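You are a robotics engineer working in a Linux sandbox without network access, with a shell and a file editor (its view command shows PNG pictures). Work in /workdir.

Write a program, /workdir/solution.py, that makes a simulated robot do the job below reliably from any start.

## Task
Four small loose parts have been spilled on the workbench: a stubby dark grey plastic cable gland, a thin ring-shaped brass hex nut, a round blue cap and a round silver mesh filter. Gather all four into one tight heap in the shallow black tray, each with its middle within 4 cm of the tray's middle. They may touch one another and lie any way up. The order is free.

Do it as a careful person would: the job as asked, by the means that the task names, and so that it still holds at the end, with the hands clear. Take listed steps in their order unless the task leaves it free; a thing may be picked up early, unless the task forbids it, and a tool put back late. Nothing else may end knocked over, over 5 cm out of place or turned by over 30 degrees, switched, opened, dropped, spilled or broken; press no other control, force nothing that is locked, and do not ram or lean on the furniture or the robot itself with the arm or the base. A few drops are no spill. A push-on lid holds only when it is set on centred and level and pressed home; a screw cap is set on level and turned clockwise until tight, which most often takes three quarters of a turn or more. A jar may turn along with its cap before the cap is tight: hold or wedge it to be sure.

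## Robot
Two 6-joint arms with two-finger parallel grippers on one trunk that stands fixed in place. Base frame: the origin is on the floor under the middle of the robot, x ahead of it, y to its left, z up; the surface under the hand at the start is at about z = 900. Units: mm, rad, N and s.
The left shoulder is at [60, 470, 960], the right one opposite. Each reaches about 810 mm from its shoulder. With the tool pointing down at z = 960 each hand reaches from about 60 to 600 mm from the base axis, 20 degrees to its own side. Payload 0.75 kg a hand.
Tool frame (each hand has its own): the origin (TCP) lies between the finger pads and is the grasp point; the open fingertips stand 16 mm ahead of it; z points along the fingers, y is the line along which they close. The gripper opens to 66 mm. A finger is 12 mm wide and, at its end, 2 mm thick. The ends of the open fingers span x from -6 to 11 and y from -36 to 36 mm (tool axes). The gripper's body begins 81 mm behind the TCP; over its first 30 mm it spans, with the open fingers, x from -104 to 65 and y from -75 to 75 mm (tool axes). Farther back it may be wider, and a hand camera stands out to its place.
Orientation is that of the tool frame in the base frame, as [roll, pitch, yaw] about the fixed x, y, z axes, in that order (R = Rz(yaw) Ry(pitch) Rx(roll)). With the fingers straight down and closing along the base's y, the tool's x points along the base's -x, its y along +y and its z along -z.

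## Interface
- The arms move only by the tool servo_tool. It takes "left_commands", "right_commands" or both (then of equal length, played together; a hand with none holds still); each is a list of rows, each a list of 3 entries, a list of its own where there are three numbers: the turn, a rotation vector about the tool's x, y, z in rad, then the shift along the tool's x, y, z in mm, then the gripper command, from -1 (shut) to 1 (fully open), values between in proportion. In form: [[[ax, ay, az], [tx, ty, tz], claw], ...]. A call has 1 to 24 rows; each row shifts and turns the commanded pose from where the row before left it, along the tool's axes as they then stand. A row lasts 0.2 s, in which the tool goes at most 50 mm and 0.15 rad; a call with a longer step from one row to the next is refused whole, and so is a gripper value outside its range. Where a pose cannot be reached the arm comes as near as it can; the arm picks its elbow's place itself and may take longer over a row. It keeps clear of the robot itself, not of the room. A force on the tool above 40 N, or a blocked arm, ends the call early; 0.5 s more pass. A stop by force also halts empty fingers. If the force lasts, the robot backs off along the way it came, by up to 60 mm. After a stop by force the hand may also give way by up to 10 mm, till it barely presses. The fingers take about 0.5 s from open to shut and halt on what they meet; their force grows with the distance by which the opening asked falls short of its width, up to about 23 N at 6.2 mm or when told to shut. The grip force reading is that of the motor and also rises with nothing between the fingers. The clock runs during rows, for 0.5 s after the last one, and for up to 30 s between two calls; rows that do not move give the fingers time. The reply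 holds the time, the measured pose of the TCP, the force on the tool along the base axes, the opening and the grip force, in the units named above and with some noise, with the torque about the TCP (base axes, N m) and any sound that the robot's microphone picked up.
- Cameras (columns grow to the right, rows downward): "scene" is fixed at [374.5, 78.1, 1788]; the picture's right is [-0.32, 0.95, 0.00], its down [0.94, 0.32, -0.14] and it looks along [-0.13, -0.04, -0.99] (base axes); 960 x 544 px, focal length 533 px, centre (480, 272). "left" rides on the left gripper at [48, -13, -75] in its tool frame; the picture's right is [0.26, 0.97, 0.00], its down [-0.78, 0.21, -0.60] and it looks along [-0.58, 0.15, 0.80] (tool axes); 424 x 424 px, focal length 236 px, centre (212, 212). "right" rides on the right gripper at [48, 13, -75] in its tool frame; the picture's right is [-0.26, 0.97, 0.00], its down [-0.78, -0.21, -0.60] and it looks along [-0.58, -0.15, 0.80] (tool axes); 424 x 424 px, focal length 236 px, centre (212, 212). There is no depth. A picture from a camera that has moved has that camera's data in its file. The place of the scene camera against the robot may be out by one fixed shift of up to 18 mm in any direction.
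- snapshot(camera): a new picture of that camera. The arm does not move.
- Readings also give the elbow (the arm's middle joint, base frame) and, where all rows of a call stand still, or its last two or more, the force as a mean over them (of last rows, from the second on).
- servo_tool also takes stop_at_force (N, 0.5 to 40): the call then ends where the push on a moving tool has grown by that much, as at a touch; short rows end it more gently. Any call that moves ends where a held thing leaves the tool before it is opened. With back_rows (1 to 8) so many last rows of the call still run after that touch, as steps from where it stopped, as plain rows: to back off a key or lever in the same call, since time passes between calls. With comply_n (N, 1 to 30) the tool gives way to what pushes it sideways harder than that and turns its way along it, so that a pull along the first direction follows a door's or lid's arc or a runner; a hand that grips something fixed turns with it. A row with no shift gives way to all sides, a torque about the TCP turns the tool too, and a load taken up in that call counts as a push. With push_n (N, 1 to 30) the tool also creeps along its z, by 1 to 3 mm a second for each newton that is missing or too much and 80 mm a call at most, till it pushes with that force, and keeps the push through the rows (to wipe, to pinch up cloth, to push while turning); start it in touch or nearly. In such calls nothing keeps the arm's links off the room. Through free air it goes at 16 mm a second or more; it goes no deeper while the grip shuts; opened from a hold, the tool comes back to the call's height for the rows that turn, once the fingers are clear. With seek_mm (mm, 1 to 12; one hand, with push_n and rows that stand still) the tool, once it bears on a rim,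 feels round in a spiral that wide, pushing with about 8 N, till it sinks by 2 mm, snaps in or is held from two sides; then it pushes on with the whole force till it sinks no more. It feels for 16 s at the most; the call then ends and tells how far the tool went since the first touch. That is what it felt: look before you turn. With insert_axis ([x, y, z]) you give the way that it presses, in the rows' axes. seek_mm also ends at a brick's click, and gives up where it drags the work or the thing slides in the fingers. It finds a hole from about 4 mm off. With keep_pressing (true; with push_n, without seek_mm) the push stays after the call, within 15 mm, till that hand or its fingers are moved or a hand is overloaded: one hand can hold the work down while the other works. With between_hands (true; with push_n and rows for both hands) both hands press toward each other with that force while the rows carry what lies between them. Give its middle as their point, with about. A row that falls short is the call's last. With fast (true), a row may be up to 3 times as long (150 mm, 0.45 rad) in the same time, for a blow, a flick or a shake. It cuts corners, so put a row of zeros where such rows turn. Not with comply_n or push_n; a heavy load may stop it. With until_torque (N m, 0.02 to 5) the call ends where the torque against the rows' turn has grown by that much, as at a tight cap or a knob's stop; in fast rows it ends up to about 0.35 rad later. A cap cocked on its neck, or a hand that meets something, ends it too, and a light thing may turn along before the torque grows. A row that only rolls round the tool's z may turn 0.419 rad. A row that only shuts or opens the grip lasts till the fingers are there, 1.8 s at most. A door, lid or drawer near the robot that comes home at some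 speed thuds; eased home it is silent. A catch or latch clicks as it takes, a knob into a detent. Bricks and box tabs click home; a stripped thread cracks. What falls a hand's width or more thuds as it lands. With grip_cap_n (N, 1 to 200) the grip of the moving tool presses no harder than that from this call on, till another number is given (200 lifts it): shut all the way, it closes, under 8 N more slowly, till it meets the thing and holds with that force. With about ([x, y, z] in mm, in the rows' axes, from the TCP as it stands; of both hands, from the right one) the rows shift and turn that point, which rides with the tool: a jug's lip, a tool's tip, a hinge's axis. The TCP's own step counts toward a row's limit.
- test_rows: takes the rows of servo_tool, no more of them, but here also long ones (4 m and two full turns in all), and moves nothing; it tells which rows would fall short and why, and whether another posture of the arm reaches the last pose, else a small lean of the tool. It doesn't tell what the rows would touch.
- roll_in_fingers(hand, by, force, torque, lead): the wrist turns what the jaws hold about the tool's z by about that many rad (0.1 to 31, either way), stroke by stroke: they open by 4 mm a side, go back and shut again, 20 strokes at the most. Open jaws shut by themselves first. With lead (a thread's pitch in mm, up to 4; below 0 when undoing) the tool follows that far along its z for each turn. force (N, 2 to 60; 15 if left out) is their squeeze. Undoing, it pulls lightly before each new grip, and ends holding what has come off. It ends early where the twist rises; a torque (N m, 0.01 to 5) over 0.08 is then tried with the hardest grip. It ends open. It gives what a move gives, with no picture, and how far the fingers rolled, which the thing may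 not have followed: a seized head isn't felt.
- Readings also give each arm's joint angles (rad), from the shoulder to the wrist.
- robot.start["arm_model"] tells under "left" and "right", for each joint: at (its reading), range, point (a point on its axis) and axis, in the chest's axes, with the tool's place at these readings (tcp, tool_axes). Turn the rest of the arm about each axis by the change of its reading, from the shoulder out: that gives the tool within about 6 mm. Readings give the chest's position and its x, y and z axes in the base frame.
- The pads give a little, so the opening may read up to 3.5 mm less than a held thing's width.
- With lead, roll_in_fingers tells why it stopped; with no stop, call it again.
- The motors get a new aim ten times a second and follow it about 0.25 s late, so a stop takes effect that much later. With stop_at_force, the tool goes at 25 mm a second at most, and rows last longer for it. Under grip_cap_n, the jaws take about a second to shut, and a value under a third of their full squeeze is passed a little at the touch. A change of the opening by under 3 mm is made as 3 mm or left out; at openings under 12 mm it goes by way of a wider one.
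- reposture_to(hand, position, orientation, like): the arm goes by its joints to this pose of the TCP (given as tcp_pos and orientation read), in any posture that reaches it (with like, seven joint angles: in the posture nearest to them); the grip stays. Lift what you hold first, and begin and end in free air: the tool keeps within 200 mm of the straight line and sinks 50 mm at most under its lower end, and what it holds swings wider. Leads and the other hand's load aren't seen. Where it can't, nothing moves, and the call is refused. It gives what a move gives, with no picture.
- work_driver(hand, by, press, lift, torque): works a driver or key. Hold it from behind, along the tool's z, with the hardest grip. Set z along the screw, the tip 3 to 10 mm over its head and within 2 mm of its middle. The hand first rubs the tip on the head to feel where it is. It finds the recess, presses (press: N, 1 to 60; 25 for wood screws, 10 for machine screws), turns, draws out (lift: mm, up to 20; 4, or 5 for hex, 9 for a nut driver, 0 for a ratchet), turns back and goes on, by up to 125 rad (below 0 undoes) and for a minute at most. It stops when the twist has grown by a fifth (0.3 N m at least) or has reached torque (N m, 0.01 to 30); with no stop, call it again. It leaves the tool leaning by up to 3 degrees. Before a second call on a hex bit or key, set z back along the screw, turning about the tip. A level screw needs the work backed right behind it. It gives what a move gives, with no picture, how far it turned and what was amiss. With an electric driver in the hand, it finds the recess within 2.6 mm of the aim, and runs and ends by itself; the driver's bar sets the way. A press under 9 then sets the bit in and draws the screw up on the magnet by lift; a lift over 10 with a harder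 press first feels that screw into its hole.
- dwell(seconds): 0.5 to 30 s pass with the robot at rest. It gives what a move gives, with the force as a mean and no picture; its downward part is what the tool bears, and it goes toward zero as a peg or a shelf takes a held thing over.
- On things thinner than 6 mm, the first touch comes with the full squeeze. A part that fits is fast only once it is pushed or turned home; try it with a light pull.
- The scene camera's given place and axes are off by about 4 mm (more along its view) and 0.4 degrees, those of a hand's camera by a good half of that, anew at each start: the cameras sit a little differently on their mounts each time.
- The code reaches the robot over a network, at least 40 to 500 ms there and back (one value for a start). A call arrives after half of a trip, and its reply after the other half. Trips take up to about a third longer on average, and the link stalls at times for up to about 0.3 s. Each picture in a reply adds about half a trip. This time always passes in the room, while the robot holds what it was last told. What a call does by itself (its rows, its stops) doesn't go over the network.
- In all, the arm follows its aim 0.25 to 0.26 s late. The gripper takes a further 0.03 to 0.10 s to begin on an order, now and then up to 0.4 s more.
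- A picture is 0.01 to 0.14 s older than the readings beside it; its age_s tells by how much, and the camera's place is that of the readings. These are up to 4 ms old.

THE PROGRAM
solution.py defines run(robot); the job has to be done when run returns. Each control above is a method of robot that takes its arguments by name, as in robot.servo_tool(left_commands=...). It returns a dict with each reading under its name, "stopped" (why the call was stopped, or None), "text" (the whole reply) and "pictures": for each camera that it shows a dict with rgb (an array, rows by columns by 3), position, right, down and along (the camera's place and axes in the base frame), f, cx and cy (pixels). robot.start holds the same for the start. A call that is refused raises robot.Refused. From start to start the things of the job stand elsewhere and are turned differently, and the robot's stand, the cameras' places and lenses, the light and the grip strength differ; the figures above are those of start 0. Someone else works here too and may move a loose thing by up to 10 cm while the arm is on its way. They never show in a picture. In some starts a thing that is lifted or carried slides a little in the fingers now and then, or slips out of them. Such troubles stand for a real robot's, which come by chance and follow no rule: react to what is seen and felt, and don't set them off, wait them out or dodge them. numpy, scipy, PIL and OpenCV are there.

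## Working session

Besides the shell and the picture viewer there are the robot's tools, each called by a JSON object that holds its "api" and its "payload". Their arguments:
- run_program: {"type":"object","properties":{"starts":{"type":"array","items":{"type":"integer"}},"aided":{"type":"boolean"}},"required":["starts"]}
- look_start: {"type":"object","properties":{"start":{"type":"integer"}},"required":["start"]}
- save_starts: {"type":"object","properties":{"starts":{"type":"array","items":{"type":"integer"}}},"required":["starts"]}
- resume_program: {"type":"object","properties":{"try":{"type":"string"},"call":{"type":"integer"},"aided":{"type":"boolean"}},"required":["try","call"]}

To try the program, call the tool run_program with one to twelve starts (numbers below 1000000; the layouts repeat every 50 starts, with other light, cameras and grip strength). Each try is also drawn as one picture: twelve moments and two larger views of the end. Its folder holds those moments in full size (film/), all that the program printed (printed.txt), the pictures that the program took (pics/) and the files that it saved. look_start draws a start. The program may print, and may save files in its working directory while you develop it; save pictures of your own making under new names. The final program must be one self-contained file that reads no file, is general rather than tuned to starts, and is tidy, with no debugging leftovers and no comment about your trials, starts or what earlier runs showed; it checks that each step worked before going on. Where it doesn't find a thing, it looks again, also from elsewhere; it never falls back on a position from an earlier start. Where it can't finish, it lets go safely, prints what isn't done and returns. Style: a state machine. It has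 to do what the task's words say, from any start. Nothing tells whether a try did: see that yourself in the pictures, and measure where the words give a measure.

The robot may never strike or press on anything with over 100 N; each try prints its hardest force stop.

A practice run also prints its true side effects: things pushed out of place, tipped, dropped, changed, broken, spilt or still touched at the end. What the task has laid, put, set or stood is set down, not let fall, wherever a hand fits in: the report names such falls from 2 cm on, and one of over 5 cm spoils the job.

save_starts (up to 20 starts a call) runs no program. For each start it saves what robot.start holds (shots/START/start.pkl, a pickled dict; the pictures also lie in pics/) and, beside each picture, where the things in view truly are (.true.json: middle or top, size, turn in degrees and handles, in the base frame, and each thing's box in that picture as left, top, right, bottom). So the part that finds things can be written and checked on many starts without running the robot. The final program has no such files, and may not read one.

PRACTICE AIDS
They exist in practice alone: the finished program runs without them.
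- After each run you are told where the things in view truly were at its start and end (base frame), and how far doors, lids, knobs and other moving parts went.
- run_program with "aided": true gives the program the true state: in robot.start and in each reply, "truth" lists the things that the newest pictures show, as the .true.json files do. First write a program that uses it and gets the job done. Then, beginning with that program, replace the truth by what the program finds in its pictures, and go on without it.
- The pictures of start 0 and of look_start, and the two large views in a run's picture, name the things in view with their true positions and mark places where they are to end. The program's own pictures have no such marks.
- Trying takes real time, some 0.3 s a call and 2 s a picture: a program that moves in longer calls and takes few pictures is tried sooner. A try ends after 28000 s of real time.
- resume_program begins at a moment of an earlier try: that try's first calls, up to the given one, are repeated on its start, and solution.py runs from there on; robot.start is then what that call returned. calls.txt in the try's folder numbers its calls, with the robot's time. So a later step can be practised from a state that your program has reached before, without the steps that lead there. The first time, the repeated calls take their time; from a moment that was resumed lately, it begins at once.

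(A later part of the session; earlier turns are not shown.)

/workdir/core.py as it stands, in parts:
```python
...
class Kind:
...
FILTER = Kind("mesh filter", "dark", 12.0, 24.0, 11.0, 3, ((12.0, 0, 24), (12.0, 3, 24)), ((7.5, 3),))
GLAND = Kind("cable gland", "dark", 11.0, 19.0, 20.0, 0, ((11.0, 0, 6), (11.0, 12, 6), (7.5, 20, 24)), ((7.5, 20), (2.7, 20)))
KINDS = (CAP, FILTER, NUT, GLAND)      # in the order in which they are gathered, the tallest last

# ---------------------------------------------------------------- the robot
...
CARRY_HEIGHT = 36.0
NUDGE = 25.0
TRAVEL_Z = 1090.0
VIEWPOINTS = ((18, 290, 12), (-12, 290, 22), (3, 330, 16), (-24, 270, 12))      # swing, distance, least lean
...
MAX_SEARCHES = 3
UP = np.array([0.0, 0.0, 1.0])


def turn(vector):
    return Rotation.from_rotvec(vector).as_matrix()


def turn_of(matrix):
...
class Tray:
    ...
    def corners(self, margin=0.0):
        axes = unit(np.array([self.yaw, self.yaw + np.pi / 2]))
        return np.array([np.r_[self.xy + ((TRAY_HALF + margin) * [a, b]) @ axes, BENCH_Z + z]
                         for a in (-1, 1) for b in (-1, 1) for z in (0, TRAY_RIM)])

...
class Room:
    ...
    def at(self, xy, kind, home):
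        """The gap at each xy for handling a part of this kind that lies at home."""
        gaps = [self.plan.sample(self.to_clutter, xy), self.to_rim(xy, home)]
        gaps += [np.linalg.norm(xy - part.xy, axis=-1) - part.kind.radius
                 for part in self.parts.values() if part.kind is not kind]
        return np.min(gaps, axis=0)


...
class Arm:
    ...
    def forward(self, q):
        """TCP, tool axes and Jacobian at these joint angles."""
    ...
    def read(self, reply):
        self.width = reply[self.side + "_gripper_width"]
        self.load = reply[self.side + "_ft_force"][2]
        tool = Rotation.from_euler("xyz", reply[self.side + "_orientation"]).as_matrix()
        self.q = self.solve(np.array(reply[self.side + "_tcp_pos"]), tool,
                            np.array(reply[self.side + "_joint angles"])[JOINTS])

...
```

```bash
cd /workdir && sed -n 420,760p core.py
```

```text
        xy, corner, doubt = fit_outline(kind, plan.xy[box][blob], plan.view.pose[0], plan.z)
        doubt += 2.0 * (1 - plain) + 3.0 * max(0.0, 1 - plain - mat)
        if kind.colour == "dark":
            doubt += shine_doubt(kind, plan.grey[box][inner])
            doubt += 30 * (plan.mask["brass"] | plan.mask["blue"])[box][blob].mean()
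        else:
            filled = mask[box][~grown(~blob, 7 / plan.step)].mean() if kind is NUT else 1 - mask[box][inner].mean()
            doubt += 6 * max(0.0, filled - 0.25)
        in_tray = tray.outside(xy) < 0
        part = Part(kind, xy, plan.z + TRAY_FLOOR * in_tray, corner, doubt / (2 if in_tray or scenery.any() else 1))
        yield match_edges(plan.view, part, 5)[0] if in_tray else part


def find_by_contrast(plan, kind, tray, change):
    """Colourless spots that are lighter than the tray's floor or, off the tray, unlike what was there before."""
    plain = ~grown(plan.mask["brass"] | plan.mask["blue"], 2 / plan.step) & plan.seen
    inside, outside = plain & (tray.outside(plan.xy) < -5), plain & ~plan.polygon(tray.corners(4))
    grey = np.where(inside, plan.grey, np.median(plan.grey[inside]) if inside.any() else 0)
    floor = cv2.medianBlur(np.uint8(np.clip(grey, 0, 1) * 255), 2 * int(22 / plan.step) + 1) / 255
    contrast = np.clip((grey - floor) * inside + (change - 0.15) * outside, 0, 0.25)
    spots = cv2.GaussianBlur(contrast, (0, 0), 4 / plan.step)
    peaks = (spots > 0.04) & (spots == cv2.dilate(spots, disc(12 / plan.step)))
    for xy, strength in sorted(zip(plan.xy[peaks], spots[peaks]), key=lambda spot: -spot[1])[:6]:
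        in_tray = tray.outside(xy) < 0
        z = plan.z + TRAY_FLOOR * in_tray
        doubt = shine_doubt(kind, plan.grey[(np.linalg.norm(plan.xy - xy, axis=2) < 7) & (inside | outside)])
        doubt += (0.5 if in_tray else 2.5) + 60 * max(0.0, 0.09 - strength)
        guess = on_plane(np.r_[xy, plan.z], plan.view.pose[0], z + 0.7 * kind.height)
        part, clarity = match_edges(plan.view, Part(kind, guess, z, 0.0, doubt), 6)
        yield replace(part, doubt=doubt + 15 * max(0.0, 0.22 - clarity))


def find_parts(plan, tray, backdrop=None):
    """The likeliest reading of a plan in which no two kinds claim the same thing."""
    change, scenery = np.zeros(plan.seen.shape), np.zeros_like(plan.seen)
    if backdrop is not None:
        change = np.abs(cv2.blur(plan.colour, (3, 3)) - backdrop).max(axis=2)
        scenery = change < 0.1
    options = []
    for kind in KINDS:
        sightings = list(find_by_outline(plan, kind, tray, scenery))
        if kind.colour == "dark":
            sightings += find_by_contrast(plan, kind, tray, change)
        options.append(sorted(sightings, key=lambda part: part.doubt)[:4] + [None])

    def doubt(choice):
        found = [part for part in choice if part]
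        clash = any(np.linalg.norm(a.xy - b.xy) < 11 and a.kind.colour == b.kind.colour
                    for a, b in combinations(found, 2))
        return sum(part.doubt if part else 4.5 for part in choice) + 100 * clash
    return {part.kind: part for part in min(product(*options), key=doubt) if part}


def backdrop_of(plan, tray, parts):
    """The plan's colours as they would be without the tray and the parts."""
    backdrop = cv2.blur(plan.colour, (3, 3))
    backdrop[tray.outside(plan.xy) < 4] = 0.9
    for part in parts.values():
        beyond = np.linalg.norm(plan.xy - part.xy, axis=2) - part.kind.radius
        backdrop[beyond < 9] = np.median(backdrop[(beyond > 9) & (beyond < 14)], axis=0)
    return backdrop


class Room:
    """How much free space the fingers have at each place, among the parts, the rim and other things."""

    def __init__(self, plan, tray, parts):
        self.plan, self.tray, self.parts = plan, tray, parts
        clutter = plan.seen & ~plan.mask["white"] & ~plan.mask["mat"] & ~plan.polygon(tray.corners(5))
        for part in parts.values():
            clutter &= ~grown(plan.polygon(body_points(part.kind, part.corner) + np.r_[part.xy, part.z]), 6)
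        clutter = cv2.morphologyEx(clutter.astype(np.uint8), cv2.MORPH_OPEN, disc(3))
        self.to_clutter = ndimage.distance_transform_edt(clutter == 0) * plan.step

    def to_rim(self, xy, home):
        """The gap from each xy to the rim; below zero on the other side of it from home."""
        beyond = self.tray.outside(xy)
        return -beyond - TRAY_WALL if self.tray.outside(home) < -TRAY_WALL / 2 else beyond

    def at(self, xy, kind, home):
        """The gap at each xy for handling a part of this kind that lies at home."""
        gaps = [self.plan.sample(self.to_clutter, xy), self.to_rim(xy, home)]
        gaps += [np.linalg.norm(xy - part.xy, axis=-1) - part.kind.radius
                 for part in self.parts.values() if part.kind is not kind]
        return np.min(gaps, axis=0)


# ---------------------------------------------------------------- an arm

class Trouble(Exception):
    """A step did not work; the job goes on from a fresh look."""


def rows_through(poses):
    """Servo rows, each a turn and a shift, that lead from the first pose through the others."""
    rows = []
    for (a, a_tool), (b, b_tool) in zip(poses, poses[1:]):
        swing = turn_of(a_tool.T @ b_tool)
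        count = int(max(np.linalg.norm(b - a) / 48, np.linalg.norm(swing) / 0.14)) + 1
        rows += [np.r_[swing, (a_tool @ turn(swing * k / count)).T @ (b - a)] / count for k in range(count)]
    return rows + [np.zeros(6)]


class Arm:
    """One arm, moved in corrected base-frame poses.

    Its readings are taken to be off by six joint offsets and a shift, which looks at the tray measure.
    """

    def __init__(self, robot, side):
        self.robot, self.side = robot, side
        start, model = robot.start, robot.start["arm_model"][side]
        chest, chest_axes = np.array(start["chest position"]), np.array(start["chest axes"]).T
        self.home_q = np.array(model["at"])[JOINTS]
        self.pivots = np.array(model["point"])[JOINTS] @ chest_axes.T + chest
        self.axes = np.array(model["axis"])[JOINTS] @ chest_axes.T
        self.axes /= np.linalg.norm(self.axes, axis=1, keepdims=True)
        self.limits = np.array(model["range"])[JOINTS]
        self.home_tcp = chest_axes @ model["tcp"] + chest
        self.home_axes = Rotation.from_matrix(chest_axes @ np.array(model["tool_axes"]).T).as_matrix()
        self.shoulder = self.pivots[1]
        self.mirror = 1.0 if side == "right" else -1.0
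        self.opening = FULL_OPENING
        self.slack = np.zeros(6)    # each joint's side of its friction band, -1 to 1
        self.read(start)
        self.aim = self.q
        position, axes = camera_pose(start["pictures"][side])
        tcp, tool, _ = self.forward(self.q)
        self.stated_mount = tool.T @ (position - tcp)
        self.mount, self.mount_axes = self.stated_mount, tool.T @ axes
        self.mount_weight = np.eye(3) / 2.5 ** 2
        self.forget_calibration()

    # ---- kinematics

    def forward(self, q):
        """TCP, tool axes and Jacobian at these joint angles."""
        rotation, shift, axes, pivots = np.eye(3), np.zeros(3), [], []
        for axis, pivot, step in zip(self.axes, self.pivots, turn(self.axes * (q - self.home_q)[:, None])):
            axes.append(rotation @ axis)
            pivots.append(rotation @ pivot + shift)
            shift = shift + rotation @ (pivot - step @ pivot)
            rotation = rotation @ step
        tcp = rotation @ self.home_tcp + shift
        return tcp, rotation @ self.home_axes, np.hstack([np.cross(axes, tcp - np.array(pivots)), axes]).T

    def solve(self, tcp, tool, q):
        for _ in range(40):
            at, axes, jacobian = self.forward(q)
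            step = np.linalg.lstsq(jacobian, np.r_[tcp - at, turn_of(tool @ axes.T)], rcond=None)[0]
            size = np.abs(step).max()
            q = q + step * min(1.0, 0.25 / (size + 1e-12))
            if size < 1e-5:
                return q
        raise Trouble(f"the {self.side} arm cannot reach {np.round(tcp)}")

    def pose(self):
        tcp, tool, _ = self.forward(self.q + self.error[:6])
        return tcp + self.error[6:], tool

    def tip_z(self):
        tcp, tool = self.pose()
        return tcp[2] + (fingertips(self.width) @ tool[2]).min()

    def stretch(self, tcp, tool):
        return np.linalg.norm(tcp - WRIST_TO_TCP * tool[:, 2] - self.shoulder, axis=-1)

    def within_reach(self, tcp, tool):
        """The same pose, drawn in towards the shoulder as far as the arm needs."""
        wrist = tcp - WRIST_TO_TCP * tool[:, 2] - self.shoulder
        excess = np.linalg.norm(wrist[:2]) - np.sqrt(MAX_STRETCH ** 2 - wrist[2] ** 2)
        return tcp - np.r_[unit(bearing(wrist)), 0] * max(excess, 0.0)

    def heading_to(self, xy):
        return bearing(xy - self.shoulder[:2])

    def lean_needed(self, xy, heading=None):
        """The least lean with which the hand works at xy."""
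        leans = np.radians(np.arange(0, 60, 2))
        ahead = np.r_[unit(self.heading_to(xy) if heading is None else heading), 0.0]
        fingers = np.outer(np.sin(leans), ahead) - np.outer(np.cos(leans), UP)
        wrist = np.r_[xy, BENCH_Z + CARRY_HEIGHT] + GRIP_POINT[0] * ahead - (WRIST_TO_TCP + FINGERTIP) * fingers
        return min(leans[np.linalg.norm(wrist - self.shoulder, axis=1) <= MAX_STRETCH], default=np.pi / 2)

    # ---- moving

    def read(self, reply):
        self.width = reply[self.side + "_gripper_width"]
        self.load = reply[self.side + "_ft_force"][2]
        tool = Rotation.from_euler("xyz", reply[self.side + "_orientation"]).as_matrix()
        self.q = self.solve(np.array(reply[self.side + "_tcp_pos"]), tool,
                            np.array(reply[self.side + "_joint angles"])[JOINTS])

    def command_for(self, q, slack):
        """The pose to ask for so that friction leaves the joints at q."""
        radius = np.linalg.norm((self.forward(q)[0] - self.shoulder)[:2])
        forwards = np.array([0.15, 0.45, 0.7, 0.15, 0.1, 0.15])
        backwards = np.array([-0.15, 0.6 - 0.0046 * radius, -0.2, -0.15, -0.4, -0.15])
        lead = np.radians(backwards + (forwards - backwards) * (slack + 1) / 2)
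        return self.forward(q + lead)[:2]

    def send(self, rows, **options):
        claw = self.opening / FULL_OPENING * 2 - 1
        for first in range(0, len(rows), 24):
            commands = [[[float(v) for v in row[:3]], [float(v) for v in row[3:]], float(claw)]
                        for row in rows[first:first + 24]]
            reply = self.robot.servo_tool(**{self.side + "_commands": commands}, **options)
            self.read(reply)
            if reply["stopped"]:
                self.aim = self.q
                raise Trouble(reply["stopped"])

    def move(self, *poses, step=30.0, pressing=False):
        """Go straight through the poses, by step mm a row."""
        q, slack = self.aim, self.slack
        tcp, tool, _ = self.forward(q + self.error[:6])
        tcp = tcp + self.error[6:]
        commands = [self.command_for(q, slack)]
        for goal, goal_tool in poses:
            swing = turn_of(tool.T @ goal_tool)
            count = int(max(np.linalg.norm(goal - tcp) / step, np.linalg.norm(swing) / 0.1)) + 1
            for share in np.arange(1, count + 1) / count:
                ahead = self.solve(tcp + share * (goal - tcp) - self.error[6:], tool @ turn(swing * share),
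                                   q + self.error[:6]) - self.error[:6]
                if np.any(ahead < self.limits[:, 0]) or np.any(ahead > self.limits[:, 1]):
                    raise Trouble(f"a joint of the {self.side} arm would pass its stop")
                taken_up = np.clip(slack + (ahead - q) / 0.001, -1, 1)
                if np.abs(taken_up - slack)[1:3].max() > 1:
                    commands.append(self.command_for(q, taken_up))
                q, slack = ahead, taken_up
                commands.append(self.command_for(q, slack))
            tcp, tool = goal, goal_tool
        self.slack = slack
        self.send(rows_through(commands))
        self.aim = q if pressing else self.q

    def ease_off(self):
        """Stop pressing on what the hand touches, without lifting it."""
        commands = [self.command_for(self.aim, self.slack), self.command_for(self.q, 0.0)]
        self.slack = np.zeros(6)
        self.send(rows_through(commands))
        self.aim = self.q

    def settle(self, tcp, tool, step=15.0, tolerance=1.5):
        """Move, then work off what the joints' friction leaves over."""
        goal = tcp
        for _ in range(3):
            self.move((goal, tool), step=step)
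            miss = self.pose()[0] - tcp
            if np.linalg.norm(miss[:2]) < tolerance and abs(miss[2]) < 5:
                return
            goal = tcp + UP * np.clip(miss[2], 0, 3)
        if np.linalg.norm(miss) > 15:
            raise Trouble(f"the {self.side} arm does not get to its place")

    def set_grip(self, opening, **options):
        self.opening = min(opening, FULL_OPENING)
        self.send([np.zeros(6)] * 2, **options)

    def touch_down(self, tcp, tool, enough=-np.inf):
        """Sink towards a pose that should be in touch, till the hand stops following or is low enough.

        Returns how far above that pose it has come to rest.
        """
        stride = np.clip(np.linalg.norm((tcp - self.shoulder)[:2]) / 130, 2.5, 4.0)
        height, load, short_steps = self.pose()[0][2] - tcp[2], max(self.load, 6.0), 0
        for goal in np.arange(min(height - stride, 5.0), -20.0, -stride):
            self.move((tcp + UP * goal, tool), step=4.5, pressing=True)
            before, height = height, self.pose()[0][2] - tcp[2]
            short_steps = short_steps + 1 if before - height < 0.45 * stride else 0
            pressing = height - goal > 5 or self.load > load + 9
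            if height < enough or short_steps >= 2 or (short_steps and pressing):
                self.ease_off()
                return height
        raise Trouble("nothing was felt under the hand")

    def rise(self, z):
        """Go straight up till the fingertips are at least this high."""
        tcp, tool = self.pose()
        if self.tip_z() < z:
            self.move((self.within_reach(tcp + UP * (z - self.tip_z()), tool), tool), step=10.0)

    def travel(self, tcp, tool):
        """Go to a pose by way of free air over everything on the bench."""
        self.rise(BENCH_Z + 45)
        here, here_tool = self.pose()
        z = max(min(TRAVEL_Z, max(here[2], tcp[2]) + 0.3 * np.linalg.norm(tcp - here)), tcp[2])
        self.move((self.within_reach(np.r_[here[:2], max(z, here[2])], here_tool), here_tool),
                  (self.within_reach(np.r_[tcp[:2], z], tool), tool), (tcp, tool))

    def park(self):
        heading = -self.mirror * np.radians(45)
        tcp = np.r_[self.shoulder[:2] + 290 * unit(heading), TRAVEL_Z]
        if np.linalg.norm(self.pose()[0] - tcp) > 60:
            self.rise(BENCH_Z + 45)
            self.opening = FULL_OPENING
            self.travel(tcp, hand_axes(0.0, 0.0))

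    # ---- seeing

    def finger_edges(self, opening):
        """For each finger, the tool-frame corners of the outline that the hand camera sees."""
        for side in (-1, 1):
            back = (16.2, 8.0, -12.0) if side == self.mirror else (15.3, 8.3, -12.0)
            corners = np.array([back, (9.0, -0.5, 16.0), (-1.0, -0.5, 16.0), (-12.8, 2.6, -17.0)])
            yield side, (corners + [0, opening / 2, 0]) * [1, side, 1]

    def fit_mount(self, view):
        """Refine the camera's place on the hand from where it sees the open fingers."""
        points, tangents, inward = [], [], []
        for _, corners in self.finger_edges(FULL_OPENING):
            for a, b, count in zip(corners, corners[1:], (14, 6, 14)):
                for share in np.linspace(0.15, 0.85, count):
                    points.append(a + (b - a) * share)
                    tangents.append((b - a) / 30)
                    inward.append((corners.mean(axis=0) - points[-1]) / 30)
        prior, mount = np.linalg.cholesky(self.mount_weight).T, self.mount
        for reach in (10, 4, 2):
            misses, found = view.find_edges(np.array(points), np.array(tangents), np.array(inward),
                                            (mount, self.mount_axes), reach)
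            fit = least_squares(lambda m: np.r_[misses((m, self.mount_axes)), prior @ (m - self.mount)],
                                mount, loss="soft_l1", f_scale=0.5)
            mount = fit.x
        good = found.copy()
        good[found] = np.abs(fit.fun[:-3]) < 1
        if good.reshape(2, -1).sum(axis=1).min() >= 12 and np.linalg.norm(mount - self.stated_mount) < 12:
            self.mount = mount
            self.mount_weight = 0.5 * self.mount_weight + fit.jac[:-3].T @ fit.jac[:-3] + np.eye(3) * 0.08

    def camera(self, tcp, tool):
        return tcp + tool @ self.mount, tool @ self.mount_axes

    def look(self):
        view = View(self.robot.snapshot(camera=self.side)["pictures"][self.side])
        if self.width > FULL_OPENING - 1:
            self.fit_mount(view)
        hidden = np.zeros(view.hidden.shape, np.uint8)
        for _, corners in self.finger_edges(self.width):
            back, near, far, inner = view.project(corners, (self.mount, self.mount_axes))
            outline = np.array([near + 8 * (back - near), near, far, far + 8 * (inner - far)])
            cv2.fillConvexPoly(hidden, np.round(outline).astype(np.int32), 1)
```

```bash
cd /workdir && sed -n 760,1101p core.py
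```

```text
            cv2.fillConvexPoly(hidden, np.round(outline).astype(np.int32), 1)
        view.hidden = grown(hidden, 3)
        view.pose = self.camera(*self.pose())
        return view

    # ---- calibration

    def forget_calibration(self):
        self.error = np.zeros(9)
        self.spread = np.diag(np.r_[np.radians([1.5, 1.2, 1.2, 3.0, 2.0, 3.0]), 12.0, 12.0, 6.0] ** 2)
        self.calibrated = False

    def viewpoints(self, xy):
        """Reachable poses, unlike each other, from which the camera sees xy clear of the fingers."""
        ray = self.mount_axes @ np.array([0.0, -0.4, 0.92])
        for swing, distance, least_lean in VIEWPOINTS:
            for lean in np.radians(np.arange(least_lean, 56, 2)):
                tool = hand_axes(self.heading_to(xy) + np.radians(swing) * self.mirror, lean)
                tcp = np.r_[xy, BENCH_Z] - tool @ (ray * distance + self.mount)
                if self.stretch(tcp, tool) < MAX_STRETCH:
                    yield tcp, tool
                    break

    def calibrate_on(self, tray):
        """Correct the pose error from one look at the tray; whether the look was good."""
        view = self.look()
        pixel = tray_pixel(view, tray)
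        if pixel is None:
            return False
        tcp, tool = self.pose()
        effect = np.hstack([self.forward(self.q + self.error[:6])[2], np.eye(6, 3)])
        spread = effect @ self.spread @ effect.T + np.diag(np.r_[[0.7] * 3, [0.004] * 3] ** 2)
        prior = np.linalg.cholesky(np.linalg.inv(spread)).T

        def camera(change):
            return self.camera(tcp + change[:3], turn(change[3:]) @ tool)
        middle, scale = np.r_[tray.xy, BENCH_Z], [1, 1, 1, 0.01, 0.01, 0.01]
        change = least_squares(lambda c: np.r_[(view.project(middle, camera(c)) - pixel) / 3, prior @ c],
                               np.zeros(6), x_scale=scale).x
        for reach in (20, 12, 6, 3, 3):
            misses, found = view.find_edges(*tray.outline(camera(change)[0]), camera(change), reach)
            fit = least_squares(lambda c: np.r_[2 * misses(camera(c)), prior @ c], change,
                                loss="soft_l1", f_scale=reach / 3, x_scale=scale)
            change = fit.x
        if not outline_holds(fit.fun[:-6], found, 3.0):
            return False
        gain = self.spread @ effect.T @ np.linalg.inv(spread)
        self.error = self.error + gain @ change
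        self.spread = self.spread - gain @ (spread - np.linalg.inv(fit.jac.T @ fit.jac)) @ gain.T
        return True

    def calibrate(self, tray):
        self.forget_calibration()
        self.rise(BENCH_Z + 45)
        self.opening = FULL_OPENING
        good_looks = 0
        for viewpoint in self.viewpoints(tray.xy):
            self.travel(*viewpoint)
            good_looks += self.calibrate_on(tray)
            if good_looks == 2:
                break
        self.calibrated = good_looks > 0
        if not self.calibrated:
            raise Trouble(f"the {self.side} hand does not see the tray where it was")

    # ---- choosing a way to hold the hand

    def best_hand(self, xy, opening, room, kind, corner=None):
        """The best reachable way to have the jaws round a part at xy, on two flats if it has corners."""
        options, ends = [], finger_ends(opening)
        for swing in np.radians(np.arange(-90, 91, 5)):
            heading = self.heading_to(xy) + swing
            lean = self.lean_needed(xy, heading)
            hand = Hand(hand_axes(heading, min(lean, MAX_LEAN)), opening)
            hand.gap = room.at((hand.tcp(xy, 0.0) + ends @ hand.tool.T)[:, :2], kind, xy).min()
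            hand.cost = (2 * abs(swing) + 12 * lean + 100 * (lean > MAX_LEAN)
                         + 1.5 * max(0.0, 4 - hand.gap) + 0.1 * max(0.0, 20 - hand.gap))
            if corner is not None:
                hand.cost += 12 * abs((heading - corner + np.pi / 6) % (np.pi / 3) - np.pi / 6)
            options.append(hand)
        return min(options, key=lambda hand: hand.cost)


# ---------------------------------------------------------------- the job

class Job:
    """The state machine. Each state is a method that returns the next one, or None at the end.

    survey -> choose -> (calibrate) -> approach -> straddle -> grasp -> carry -> set_down -> survey
    choose -> search, when a part is not seen;  choose -> finish;  any trouble -> recover -> survey
    """

    def __init__(self, robot):
        self.robot = robot
        self.arms = [Arm(robot, "right"), Arm(robot, "left")]
        self.tray = self.tray_home = self.room = None
        self.parts, self.backdrop = {}, None
        self.tries = dict.fromkeys(KINDS, 0)
        self.failures = dict.fromkeys(product(KINDS, self.arms), 0)
        self.searches = self.troubles = 0
        self.arm = self.part = self.hand = self.goal = self.nudged = None
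        self.felt = 0.0     # how much higher than expected the hand met the surface

    def run(self):
        state = self.survey
        while state:
            try:
                state = state()
            except (Trouble, self.robot.Refused) as trouble:
                print("Trouble:", trouble)
                self.troubles += 1
                state = self.recover

    # ---- states

    def survey(self):
        """With the hands out of the way, see where everything is."""
        self.part = None
        for arm in self.arms:
            arm.park()
        for _ in range(2):
            view = View(self.robot.snapshot(camera="scene")["pictures"]["scene"])
            tray = find_tray(view)
            if tray:
                break
        self.tray = tray or spot_tray(view) or self.tray
        if self.tray is None:
            return self.search if self.searches < MAX_SEARCHES else self.finish
        if self.tray_home is None:
            self.tray_home = self.tray.xy
        plan = Plan(view, *WORK_AREA, 1.0)
        self.parts = find_parts(plan, self.tray, self.backdrop)
        if self.backdrop is None and sum(part.doubt < 3 for part in self.parts.values()) == len(KINDS):
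            self.backdrop = backdrop_of(plan, self.tray, self.parts)
        self.room = Room(plan, self.tray, self.parts)
        return self.choose

    def choose(self):
        """Take the next part, the arm for it and the place where it goes."""
        waiting = [part for kind, part in self.parts.items()
                   if not self.gathered(kind) and self.tries[kind] < MAX_TRIES]
        if not waiting:
            return self.search if len(self.parts) < len(KINDS) and self.searches < MAX_SEARCHES else self.finish
        part = self.part = min(waiting, key=lambda p: (self.tries[p.kind] // 2, KINDS.index(p.kind)))
        self.tries[part.kind] += 1
        slot = self.slot(part.kind)
        able = [arm for arm in self.arms if arm.lean_needed(part.xy) <= MAX_LEAN]
        if not able:
            self.tries[part.kind] = MAX_TRIES
            return self.choose
        self.arm = min(able, key=lambda arm: 2.5 * arm.lean_needed(part.xy) + arm.lean_needed(slot)
                       + (arm.lean_needed(slot) > MAX_PLACING_LEAN) + 0.8 * self.failures[part.kind, arm])
        self.goal = self.relay_place() if self.arm.lean_needed(slot) > MAX_PLACING_LEAN else self.heap_place(slot)
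        return self.approach if self.arm.calibrated else self.calibrate

    def calibrate(self):
        self.arm.calibrate(self.tray)
        return self.approach

    def approach(self):
        """Hover over the part, look, and choose between gripping it and first making room round it."""
        arm, spotted, kind = self.arm, self.part, self.part.kind
        hand = self.best_grip(spotted.xy, None)
        arm.opening, self.felt = FULL_OPENING, 0.0
        arm.travel(hand.tcp(spotted.xy, spotted.z) - 75 * hand.tool[:, 2], hand.tool)
        self.sight(18)
        self.hand = self.best_grip(spotted.xy, self.part.corner if kind.hexagonal else None)
        tight = min(self.hand.gap, self.room.to_rim(spotted.xy, spotted.xy) - kind.width / 2) < 5
        cramped = self.hand.gap < 0 or (tight and self.has_failed(kind))
        steady = np.linalg.norm(self.tray.xy - self.tray_home) < 20
        return self.nudge if cramped and steady and self.nudged is not kind else self.straddle

    def nudge(self):
        """Draw a cramped part into the open with the tips of the shut fingers, set on it or in its hollow."""
        arm, kind, spotted = self.arm, self.part.kind, self.parts[self.part.kind]
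        self.nudged, xy = kind, (spotted.xy + self.part.xy) / 2
        ways = unit(np.arange(24) * np.pi / 12)
        way = ways[np.argmax(sum(self.room.at(spotted.xy + ways * share * NUDGE, kind, spotted.xy)
                                 for share in (0.5, 1.0)))]
        hand = Hand(hand_axes(arm.heading_to(xy), max(arm.lean_needed(xy), arm.lean_needed(xy + way * NUDGE))), 0.0)
        arm.opening = 0.0
        tcp = hand.tcp(xy, spotted.z)
        arm.move((tcp + UP * 55, hand.tool))
        arm.settle(tcp + UP * 30, hand.tool, step=8.0)
        height = arm.touch_down(tcp + UP * 16, hand.tool, enough=-13.0) + 16
        height = height - 3 if height > 6 else max(height, 0.0) + 1.5
        arm.move((tcp + np.r_[way * NUDGE, height], hand.tool), step=5.0)
        return self.survey

    def straddle(self):
        """Feel for the surface with a finger on each side of the part, and see that it lies between them."""
        arm, hand, self.nudged = self.arm, self.hand, None
        arm.opening = hand.opening
        arm.move((hand.tcp(self.part.xy, self.part.z + 30) - 25 * hand.tool[:, 2], hand.tool))
        arm.settle(hand.tcp(self.part.xy, self.part.z + 30), hand.tool)
        self.sight(7)
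        for _ in range(3):
            tcp = hand.tcp(self.part.xy, self.part.z)
            if np.linalg.norm((arm.pose()[0] - tcp)[:2]) > 2.5:
                arm.settle(tcp + UP * 30, hand.tool, step=8.0)
            arm.settle(tcp + UP * 10, hand.tool, step=8.0, tolerance=2.0)
            self.felt = arm.touch_down(tcp, hand.tool)
            if self.felt > 8:
                if self.has_failed(self.part.kind):
                    return self.grasp
                raise Trouble(f"a finger stands on something beside the {self.part.kind.name}")
            self.sight(9)
            at, tool = arm.pose()
            miss = np.r_[self.part.xy - (at + tool @ GRIP_POINT)[:2], 0.0] @ tool
            if abs(miss[0]) < 2.5 and abs(miss[1]) < 5:
                return self.grasp
            arm.rise(self.part.z + 30)
        raise Trouble(f"the jaws do not get round the {self.part.kind.name}")

    def grasp(self):
        self.arm.set_grip(0.0, grip_cap_n=GRIP_FORCE)
        self.check_hold()
        self.arm.rise(self.part.z + self.felt + CARRY_HEIGHT)
        self.check_hold()
        return self.carry

    def carry(self):
        place, hand = self.goal
        hand.opening = self.arm.width
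        self.arm.settle(hand.tcp(place[:2], BENCH_Z + self.felt + CARRY_HEIGHT), hand.tool, step=20.0)
        self.check_hold()
        return self.set_down

    def set_down(self):
        arm, (place, hand) = self.arm, self.goal
        tcp = hand.tcp(place[:2], place[2] + self.felt)
        arm.settle(tcp + UP * 12, hand.tool, step=8.0, tolerance=2.0)
        arm.touch_down(tcp, hand.tool, enough=1.0)
        arm.set_grip(arm.width + RELEASE_MARGIN)
        return self.survey

    def search(self):
        """Look with the hand cameras for what the scene camera does not show."""
        self.searches += 1
        for arm in self.arms:
            if self.tray and not arm.calibrated:
                arm.calibrate(self.tray)
            places = [np.array([420.0, y * -arm.mirror]) for y in (60, 220, 380)]
            for xy in ([self.tray.xy] if self.tray else []) + places:
                for viewpoint in islice(arm.viewpoints(xy), 2):
                    arm.travel(*viewpoint)
                    view = arm.look()
                    if self.tray is None:
                        self.tray = spot_tray(view)
                        if self.tray:
                            return self.survey
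                        continue
                    seen = find_parts(Plan(view, xy - 170, xy + 170, 1.0), self.tray)
                    new = {kind: part for kind, part in seen.items() if kind not in self.parts and part.doubt < 3
                           and all(np.linalg.norm(part.xy - old.xy) > 10 for old in self.parts.values())}
                    if new:
                        self.parts.update(new)
                        arm.park()
                        return self.choose
            arm.park()
        return self.survey

    def recover(self):
        """Let go safely, trust the arm's calibration no more, and start again from a fresh look."""
        if self.part:
            self.failures[self.part.kind, self.arm] += 1
        for arm in self.arms:
            if arm.opening == 0:
                with suppress(Trouble, self.robot.Refused):
                    if arm.width > 8:
                        tcp, tool = arm.pose()
                        arm.touch_down(tcp - UP * (arm.tip_z() - BENCH_Z), tool)
                with suppress(Trouble, self.robot.Refused):
                    arm.set_grip(arm.width + RELEASE_MARGIN)
            elif arm is self.arm:
                arm.calibrated = False
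        return self.survey if self.troubles < MAX_TROUBLES else self.finish

    def finish(self):
        for arm in self.arms:
            with suppress(Trouble, self.robot.Refused):
                arm.park()
        left_over = [kind.name for kind in KINDS if not self.gathered(kind)]
        print("Not in the heap: " + ", ".join(left_over) if left_over else "All four parts are in the heap.")

    # ---- checks

    def gathered(self, kind):
        return kind in self.parts and np.linalg.norm(self.parts[kind].xy - self.tray.xy) <= HEAP_RADIUS

    def has_failed(self, kind):
        return any(self.failures[kind, arm] for arm in self.arms)

    def sight(self, reach):
        """Find the part again with the hand camera, within reach of where it was last seen."""
        part = self.part
        seen, clarity = match_edges(self.arm.look(), replace(part, z=part.z + self.felt), reach)
        if clarity < 0.13 or np.abs(seen.xy - part.xy).max() > reach:
            raise Trouble(f"the {part.kind.name} is not where it was seen")
        self.part = replace(seen, z=part.z)

    def check_hold(self):
        if not 8 < self.arm.width < 2 * self.part.kind.radius + 5:
            raise Trouble(f"the {self.part.kind.name} is not in the jaws")

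    # ---- plans

    def best_grip(self, xy, corner):
        """How to go round the part: with the jaws well open, unless that leaves the fingers no room."""
        kind = self.part.kind
        return min((self.arm.best_hand(xy, kind.width + margin, self.room, kind, corner) for margin in GRIP_MARGINS),
                   key=lambda hand: hand.cost - 0.4 * hand.opening)

    def slot(self, kind):
        """The kind's own place in the heap, turned so that its arm can fill it with the jaws closing radially."""
        right, left = (arm.heading_to(self.tray.xy) for arm in self.arms)
        return self.tray.xy + SLOT_RADIUS * unit((right + left + np.pi / 2) / 2 + kind.quarter * np.pi / 2)

    def heap_place(self, slot):
        """The slot, or the best place in the heap that the other parts leave free; and the hand for it."""
        kind, options = self.part.kind, []
        ring = self.tray.xy + SLOT_RADIUS * unit(bearing(slot - self.tray.xy) + np.arange(24) * np.pi / 12)
        for xy in [*ring, self.tray.xy]:
            hand = self.arm.best_hand(xy, kind.width + RELEASE_MARGIN, self.room, kind)
            overlap = max(0.0, kind.radius + 2 - self.room.at(xy[None], kind, xy)[0])
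            hand.cost += 3 * overlap + 0.4 * np.linalg.norm(xy - slot)
            options.append((np.r_[xy, BENCH_Z + TRAY_FLOOR], hand))
        return min(options, key=lambda option: option[1].cost)

    def relay_place(self):
        """A free place on the bench that both arms reach; and the hand for it."""
        kind, plan = self.part.kind, self.room.plan
        places = plan.xy[::8, ::8][plan.mask["white"][::8, ::8]]
        far = np.max([np.linalg.norm(places - arm.shoulder[:2], axis=1) for arm in self.arms], axis=0)
        xy = places[np.argmin(far + 4 * np.maximum(0, 60 - self.room.at(places, kind, plan.low)))]
        if any(arm.lean_needed(xy) > MAX_PLACING_LEAN for arm in self.arms):
            raise Trouble("there is no free place that both arms reach")
        return np.r_[xy, BENCH_Z], self.arm.best_hand(xy, kind.width + RELEASE_MARGIN, self.room, kind)


def run(robot):
    Job(robot).run()
```

```bash
cd /workdir && cp core.py core_v3.py && python3 - <<'EOF'
import re
s = open('core.py').read()
def rep(a, b, n=1):
    global s
    assert s.count(a) == n, (a, s.count(a))
    s = s.replace(a, b)

rep('''GLAND = Kind("cable gland", "dark", 11.0, 19.0, 20.0, 0, ((11.0, 0, 6), (11.0, 12, 6), (7.5, 20, 24)), ((7.5, 20), (2.7, 20)))
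''', '''GLAND = Kind("cable gland", "dark", 11.0, 19.0, 20.0, 0, ((11.0, 0, 6), (11.0, 12, 6), (7.5, 20, 24)),
             ((7.5, 20), (2.7, 20)))
''')
rep('''NUDGE = 25.0
''', '''NUDGE = 25.0            # how far a cramped part is drawn into the open
''')
rep('''UP = np.array([0.0, 0.0, 1.0])
''', '''UP = np.array([0.0, 0.0, 1.0])

# By how many degrees each joint trails its command, moving forwards and backwards.
LAG_FORWARDS = np.array([0.15, 0.45, 0.7, 0.15, 0.1, 0.15])
LAG_BACKWARDS = np.array([-0.15, 0.6, -0.2, -0.15, -0.4, -0.15])
LAG_PER_REACH = np.array([0.0, -0.0046, 0.0, 0.0, 0.0, 0.0])    # more, moving backwards, for each mm of reach
''')
rep('''        radius = np.linalg.norm((self.forward(q)[0] - self.shoulder)[:2])
        forwards = np.array([0.15, 0.45, 0.7, 0.15, 0.1, 0.15])
        backwards = np.array([-0.15, 0.6 - 0.0046 * radius, -0.2, -0.15, -0.4, -0.15])
        lead = np.radians(backwards + (forwards - backwards) * (slack + 1) / 2)
''', '''        backwards = LAG_BACKWARDS + LAG_PER_REACH * np.linalg.norm((self.forward(q)[0] - self.shoulder)[:2])
        lead = np.radians(backwards + (LAG_FORWARDS - backwards) * (slack + 1) / 2)
''')
rep('''    choose -> search, when a part is not seen;  choose -> finish;  any trouble -> recover -> survey
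''', '''    approach -> nudge -> survey     when the fingers have no room beside the part
    choose -> search                when a part is not seen
    choose -> finish                when nothing is left to do
    any state -> recover -> survey  when a check fails
''')
rep('''+ 0.8 * self.failures[part.kind, arm])''', '''+ 1.6 * (self.failures[part.kind, arm] // 2))''')
rep('''        xy = places[np.argmin(far + 4 * np.maximum(0, 60 - self.room.at(places, kind, plan.low)))]
''', '''        off_tray = self.tray.corners(margin=20)[0, :2]
        xy = places[np.argmin(far + 4 * np.maximum(0, 60 - self.room.at(places, kind, off_tray)))]
''')
open('core.py', 'w').write(s)
EOF
awk 'length>120{print FILENAME": "FNR": "length}' core.py; python3 -m pyflakes core.py 2>&1 | head; cat mk.sh; sed -n 1,200p dev.py | head -120; cat story.py | head -50
```

```text
python3.13: No module named pyflakes
#!/bin/sh
cat /workdir/core.py /workdir/dev.py > /workdir/solution.py


# ======== practice logging only ========
import pickle as _pk
_LOG=[]
_N={'brass nut':'brass back nut','blue cap':'thread cap','mesh filter':'mesh filter','cable gland':'cable gland'}
_out=[]
def _p(*a): _out.append(' '.join(str(x) for x in a))
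def _r(x,n=1): return np.round(np.asarray(x,float),n).tolist()
class _Spy:
    def __init__(s,r): s._r=r; s.start=r.start; s.Refused=r.Refused; s.n=0; s.clock=0; s.truth={}; s.last=None
    def _t(s,r):
        for x in r.get('truth') or []:
            if 'centre' in x: s.truth[x['name']]=x
            elif 'top' in x: s.truth[x['name']]=dict(x,centre=x['top'])
    def servo_tool(s,**k):
        s.n+=1; r=s._r.servo_tool(**k); s.clock=r['clock']; s.last=r; return r
    def snapshot(s,**k):
        s.n+=1; r=s._r.snapshot(**k); s._t(r); s.pic=r['pictures'][k['camera']]
        if k['camera']=='scene': _LOG.append(dict(n=s.n,cam='scene',pic=s.pic,truth=dict(s.truth)))
        return r
def _wrap(cls,name,post):
    f=getattr(cls,name)
    def g(self,*a,**k):
        try: res=f(self,*a,**k)
        except Exception as e:
            post(self,a,e); raise
        post(self,a,res); return res
    g.__name__=name; setattr(cls,name,g)
def _mv(arm,a,res):
    t,R=arm.pose(); r=arm.robot.last
    _p('   mv',arm.robot.n,arm.side[0],'goal',_r(a[-1][0]),'miss',_r(t-a[-1][0]),'rot',_r(np.degrees(turn_of(R@a[-1][1].T))),'tip %.1f w %.1f'%(arm.tip_z(),arm.width),'F',r[arm.side+'_ft_force'],res or '')
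_wrap(Arm,'move',_mv)
_wrap(Arm,'ease_off',lambda arm,a,res:_p('   ease tip %.1f'%arm.tip_z()))
_wrap(Arm,'set_grip',lambda arm,a,res:_p('  grip',a,'w',arm.width,arm.robot.last[arm.side+'_finger_force'],'tip %.1f'%arm.tip_z()))
_wrap(Arm,'touch_down',lambda arm,a,res:_p('  touch',res if isinstance(res,Exception) else _r(res),'tip %.1f'%arm.tip_z()))
_wrap(Arm,'calibrate_on',lambda arm,a,res:_p('  calib',arm.robot.n,arm.side,res,_r(np.degrees(arm.error[:6])),_r(arm.error[6:]),'mount',_r(arm.mount-arm.stated_mount)))
def _lk(arm,a,v):
    if not isinstance(v,Exception): _LOG.append(dict(n=arm.robot.n,cam=arm.side,pic=arm.robot.pic,pose=v.pose,hidden=v.hidden,hand=arm.pose(),width=arm.width,truth=dict(arm.robot.truth),tray=_J[0].tray.__dict__.copy() if _J[0].tray else None,kind=_J[0].part.kind.name if _J[0].part else None,xy=_J[0].part.xy if _J[0].part else None,tip=arm.tip_z()))
_wrap(Arm,'look',_lk)
_C=[0]
_me=match_edges
def match_edges(*a):
    r=_me(*a); _C[0]=r[1]; return r
def _sg(j,a,res):
    at,tool=j.arm.pose()
    _p('  sight',j.robot.n,'z %.1f'%(j.part.z+j.felt),_r(j.part.xy),'corner %.0f clarity %.2f'%(np.degrees(j.part.corner),_C[0]),'off',_r(np.r_[j.part.xy-(at+tool@GRIP_POINT)[:2],0]@tool)[:2],res or '')
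_wrap(Job,'sight',_sg)
def _st(name):
    def post(j,a,res):
        x=''
        if name=='survey' and j.tray is not None:
            x='tray %s '%_r(j.tray.xy,0)+' '.join('%s%s/%.0f:%.1f'%(k.name.split()[1],_r(p.xy-j.tray.xy,0),np.linalg.norm(p.xy-j.tray.xy),p.doubt) for k,p in j.parts.items())
            T=j.robot.truth
            if 'antistatic tray' in T: x+=' ERR '+' '.join(str(_r(p.xy-j.tray.xy-np.array(T[_N[k.name]]['centre'][:2])+T['antistatic tray']['centre'][:2],0)) for k,p in j.parts.items() if _N[k.name] in T)
        if name=='choose' and getattr(res,'__name__','') in('approach','calibrate'):
            x='%s %s pick lean %.0f goal %s lean %.0f'%(j.part.kind.name,j.arm.side,np.degrees(j.arm.lean_needed(j.part.xy)),_r(j.goal[0][:2]-j.tray.xy,0),np.degrees(np.arccos(min(1,-j.goal[1].tool[2,2]))))
        _p(name.upper(),j.robot.n,'t%.0f'%j.robot.clock,x,'!! %s'%res if isinstance(res,Exception) else '')
    _wrap(Job,name,post)
for _n in ('survey','choose','calibrate','approach','nudge','straddle','grasp','carry','set_down','recover','search','finish'):
    if hasattr(Job,_n): _st(_n)
_J=[None]
def run(robot):
    try:
        _J[0]=Job(_Spy(robot)); _J[0].run()
    finally:
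        open('dev.txt','w').write('\n'.join(_out)+'\n')
        _pk.dump(_LOG,open('log.pkl','wb'))
import sys,re,glob
for f in sorted(glob.glob('runs/'+sys.argv[1]+'/dev.txt')):
    print('==',f[5:-8]); line='';P={};k=None
    for l in open(f):
        if l.startswith('SURVEY') and 'tray [' in l:
            P=dict(re.findall(r'(cap|filter|nut|gland)(\[.*?\])',l)); t=re.search(r'tray (\[.*?\])',l).group(1)
            if line: print(line,'->',P.get(k,'?').replace('.0',''),'T'+t.replace('.0','')); line=''
        elif l.startswith('CHOOSE'):
            m=re.search(r'CHOOSE (\d+) \S+ \w+ (\w+) (\w)\w+ pick lean (\d+) goal \[.*?\] lean (\d+)',l)
            if m: k=m.group(2); line='%s %s %s %s>%s %s'%(*m.groups(),P.get(k,'?').replace('.0',''))
        elif l.startswith('  touch'): line+=' t'+l.split()[1]
        elif l.startswith('  grip (0.0'): line+=' w'+l.split()[3]
        elif l.startswith('NUDGE'): line+=' NUDGE'
        elif l.startswith('DROP'): line+=' DROP'
        elif l.startswith('MESS'): line+=' ---'
        elif l.startswith('SEARCH'): line+=' SEARCH'
        if '!!' in l: line+=' !!'+l.split()[0]+' '+l.split('!!')[1].strip()[:48]
```

```bash
cd /workdir && ./mk.sh && python3 -c "import ast;ast.parse(open('solution.py').read())" && ls runs | tail -30
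```

```text
007_start17
007_start2
007_start3
007_start4
007_start5
007_start6
007_start7
008_start19
008_start21
008_start25
008_start26
008_start27
008_start4
008_start5
008_start6
009_start10
009_start12
009_start13
009_start77
009_start8
009_start9
010_start10
010_start13
010_start14
010_start16
010_start77
010_start8
011_start15
011_start18
011_start20
```

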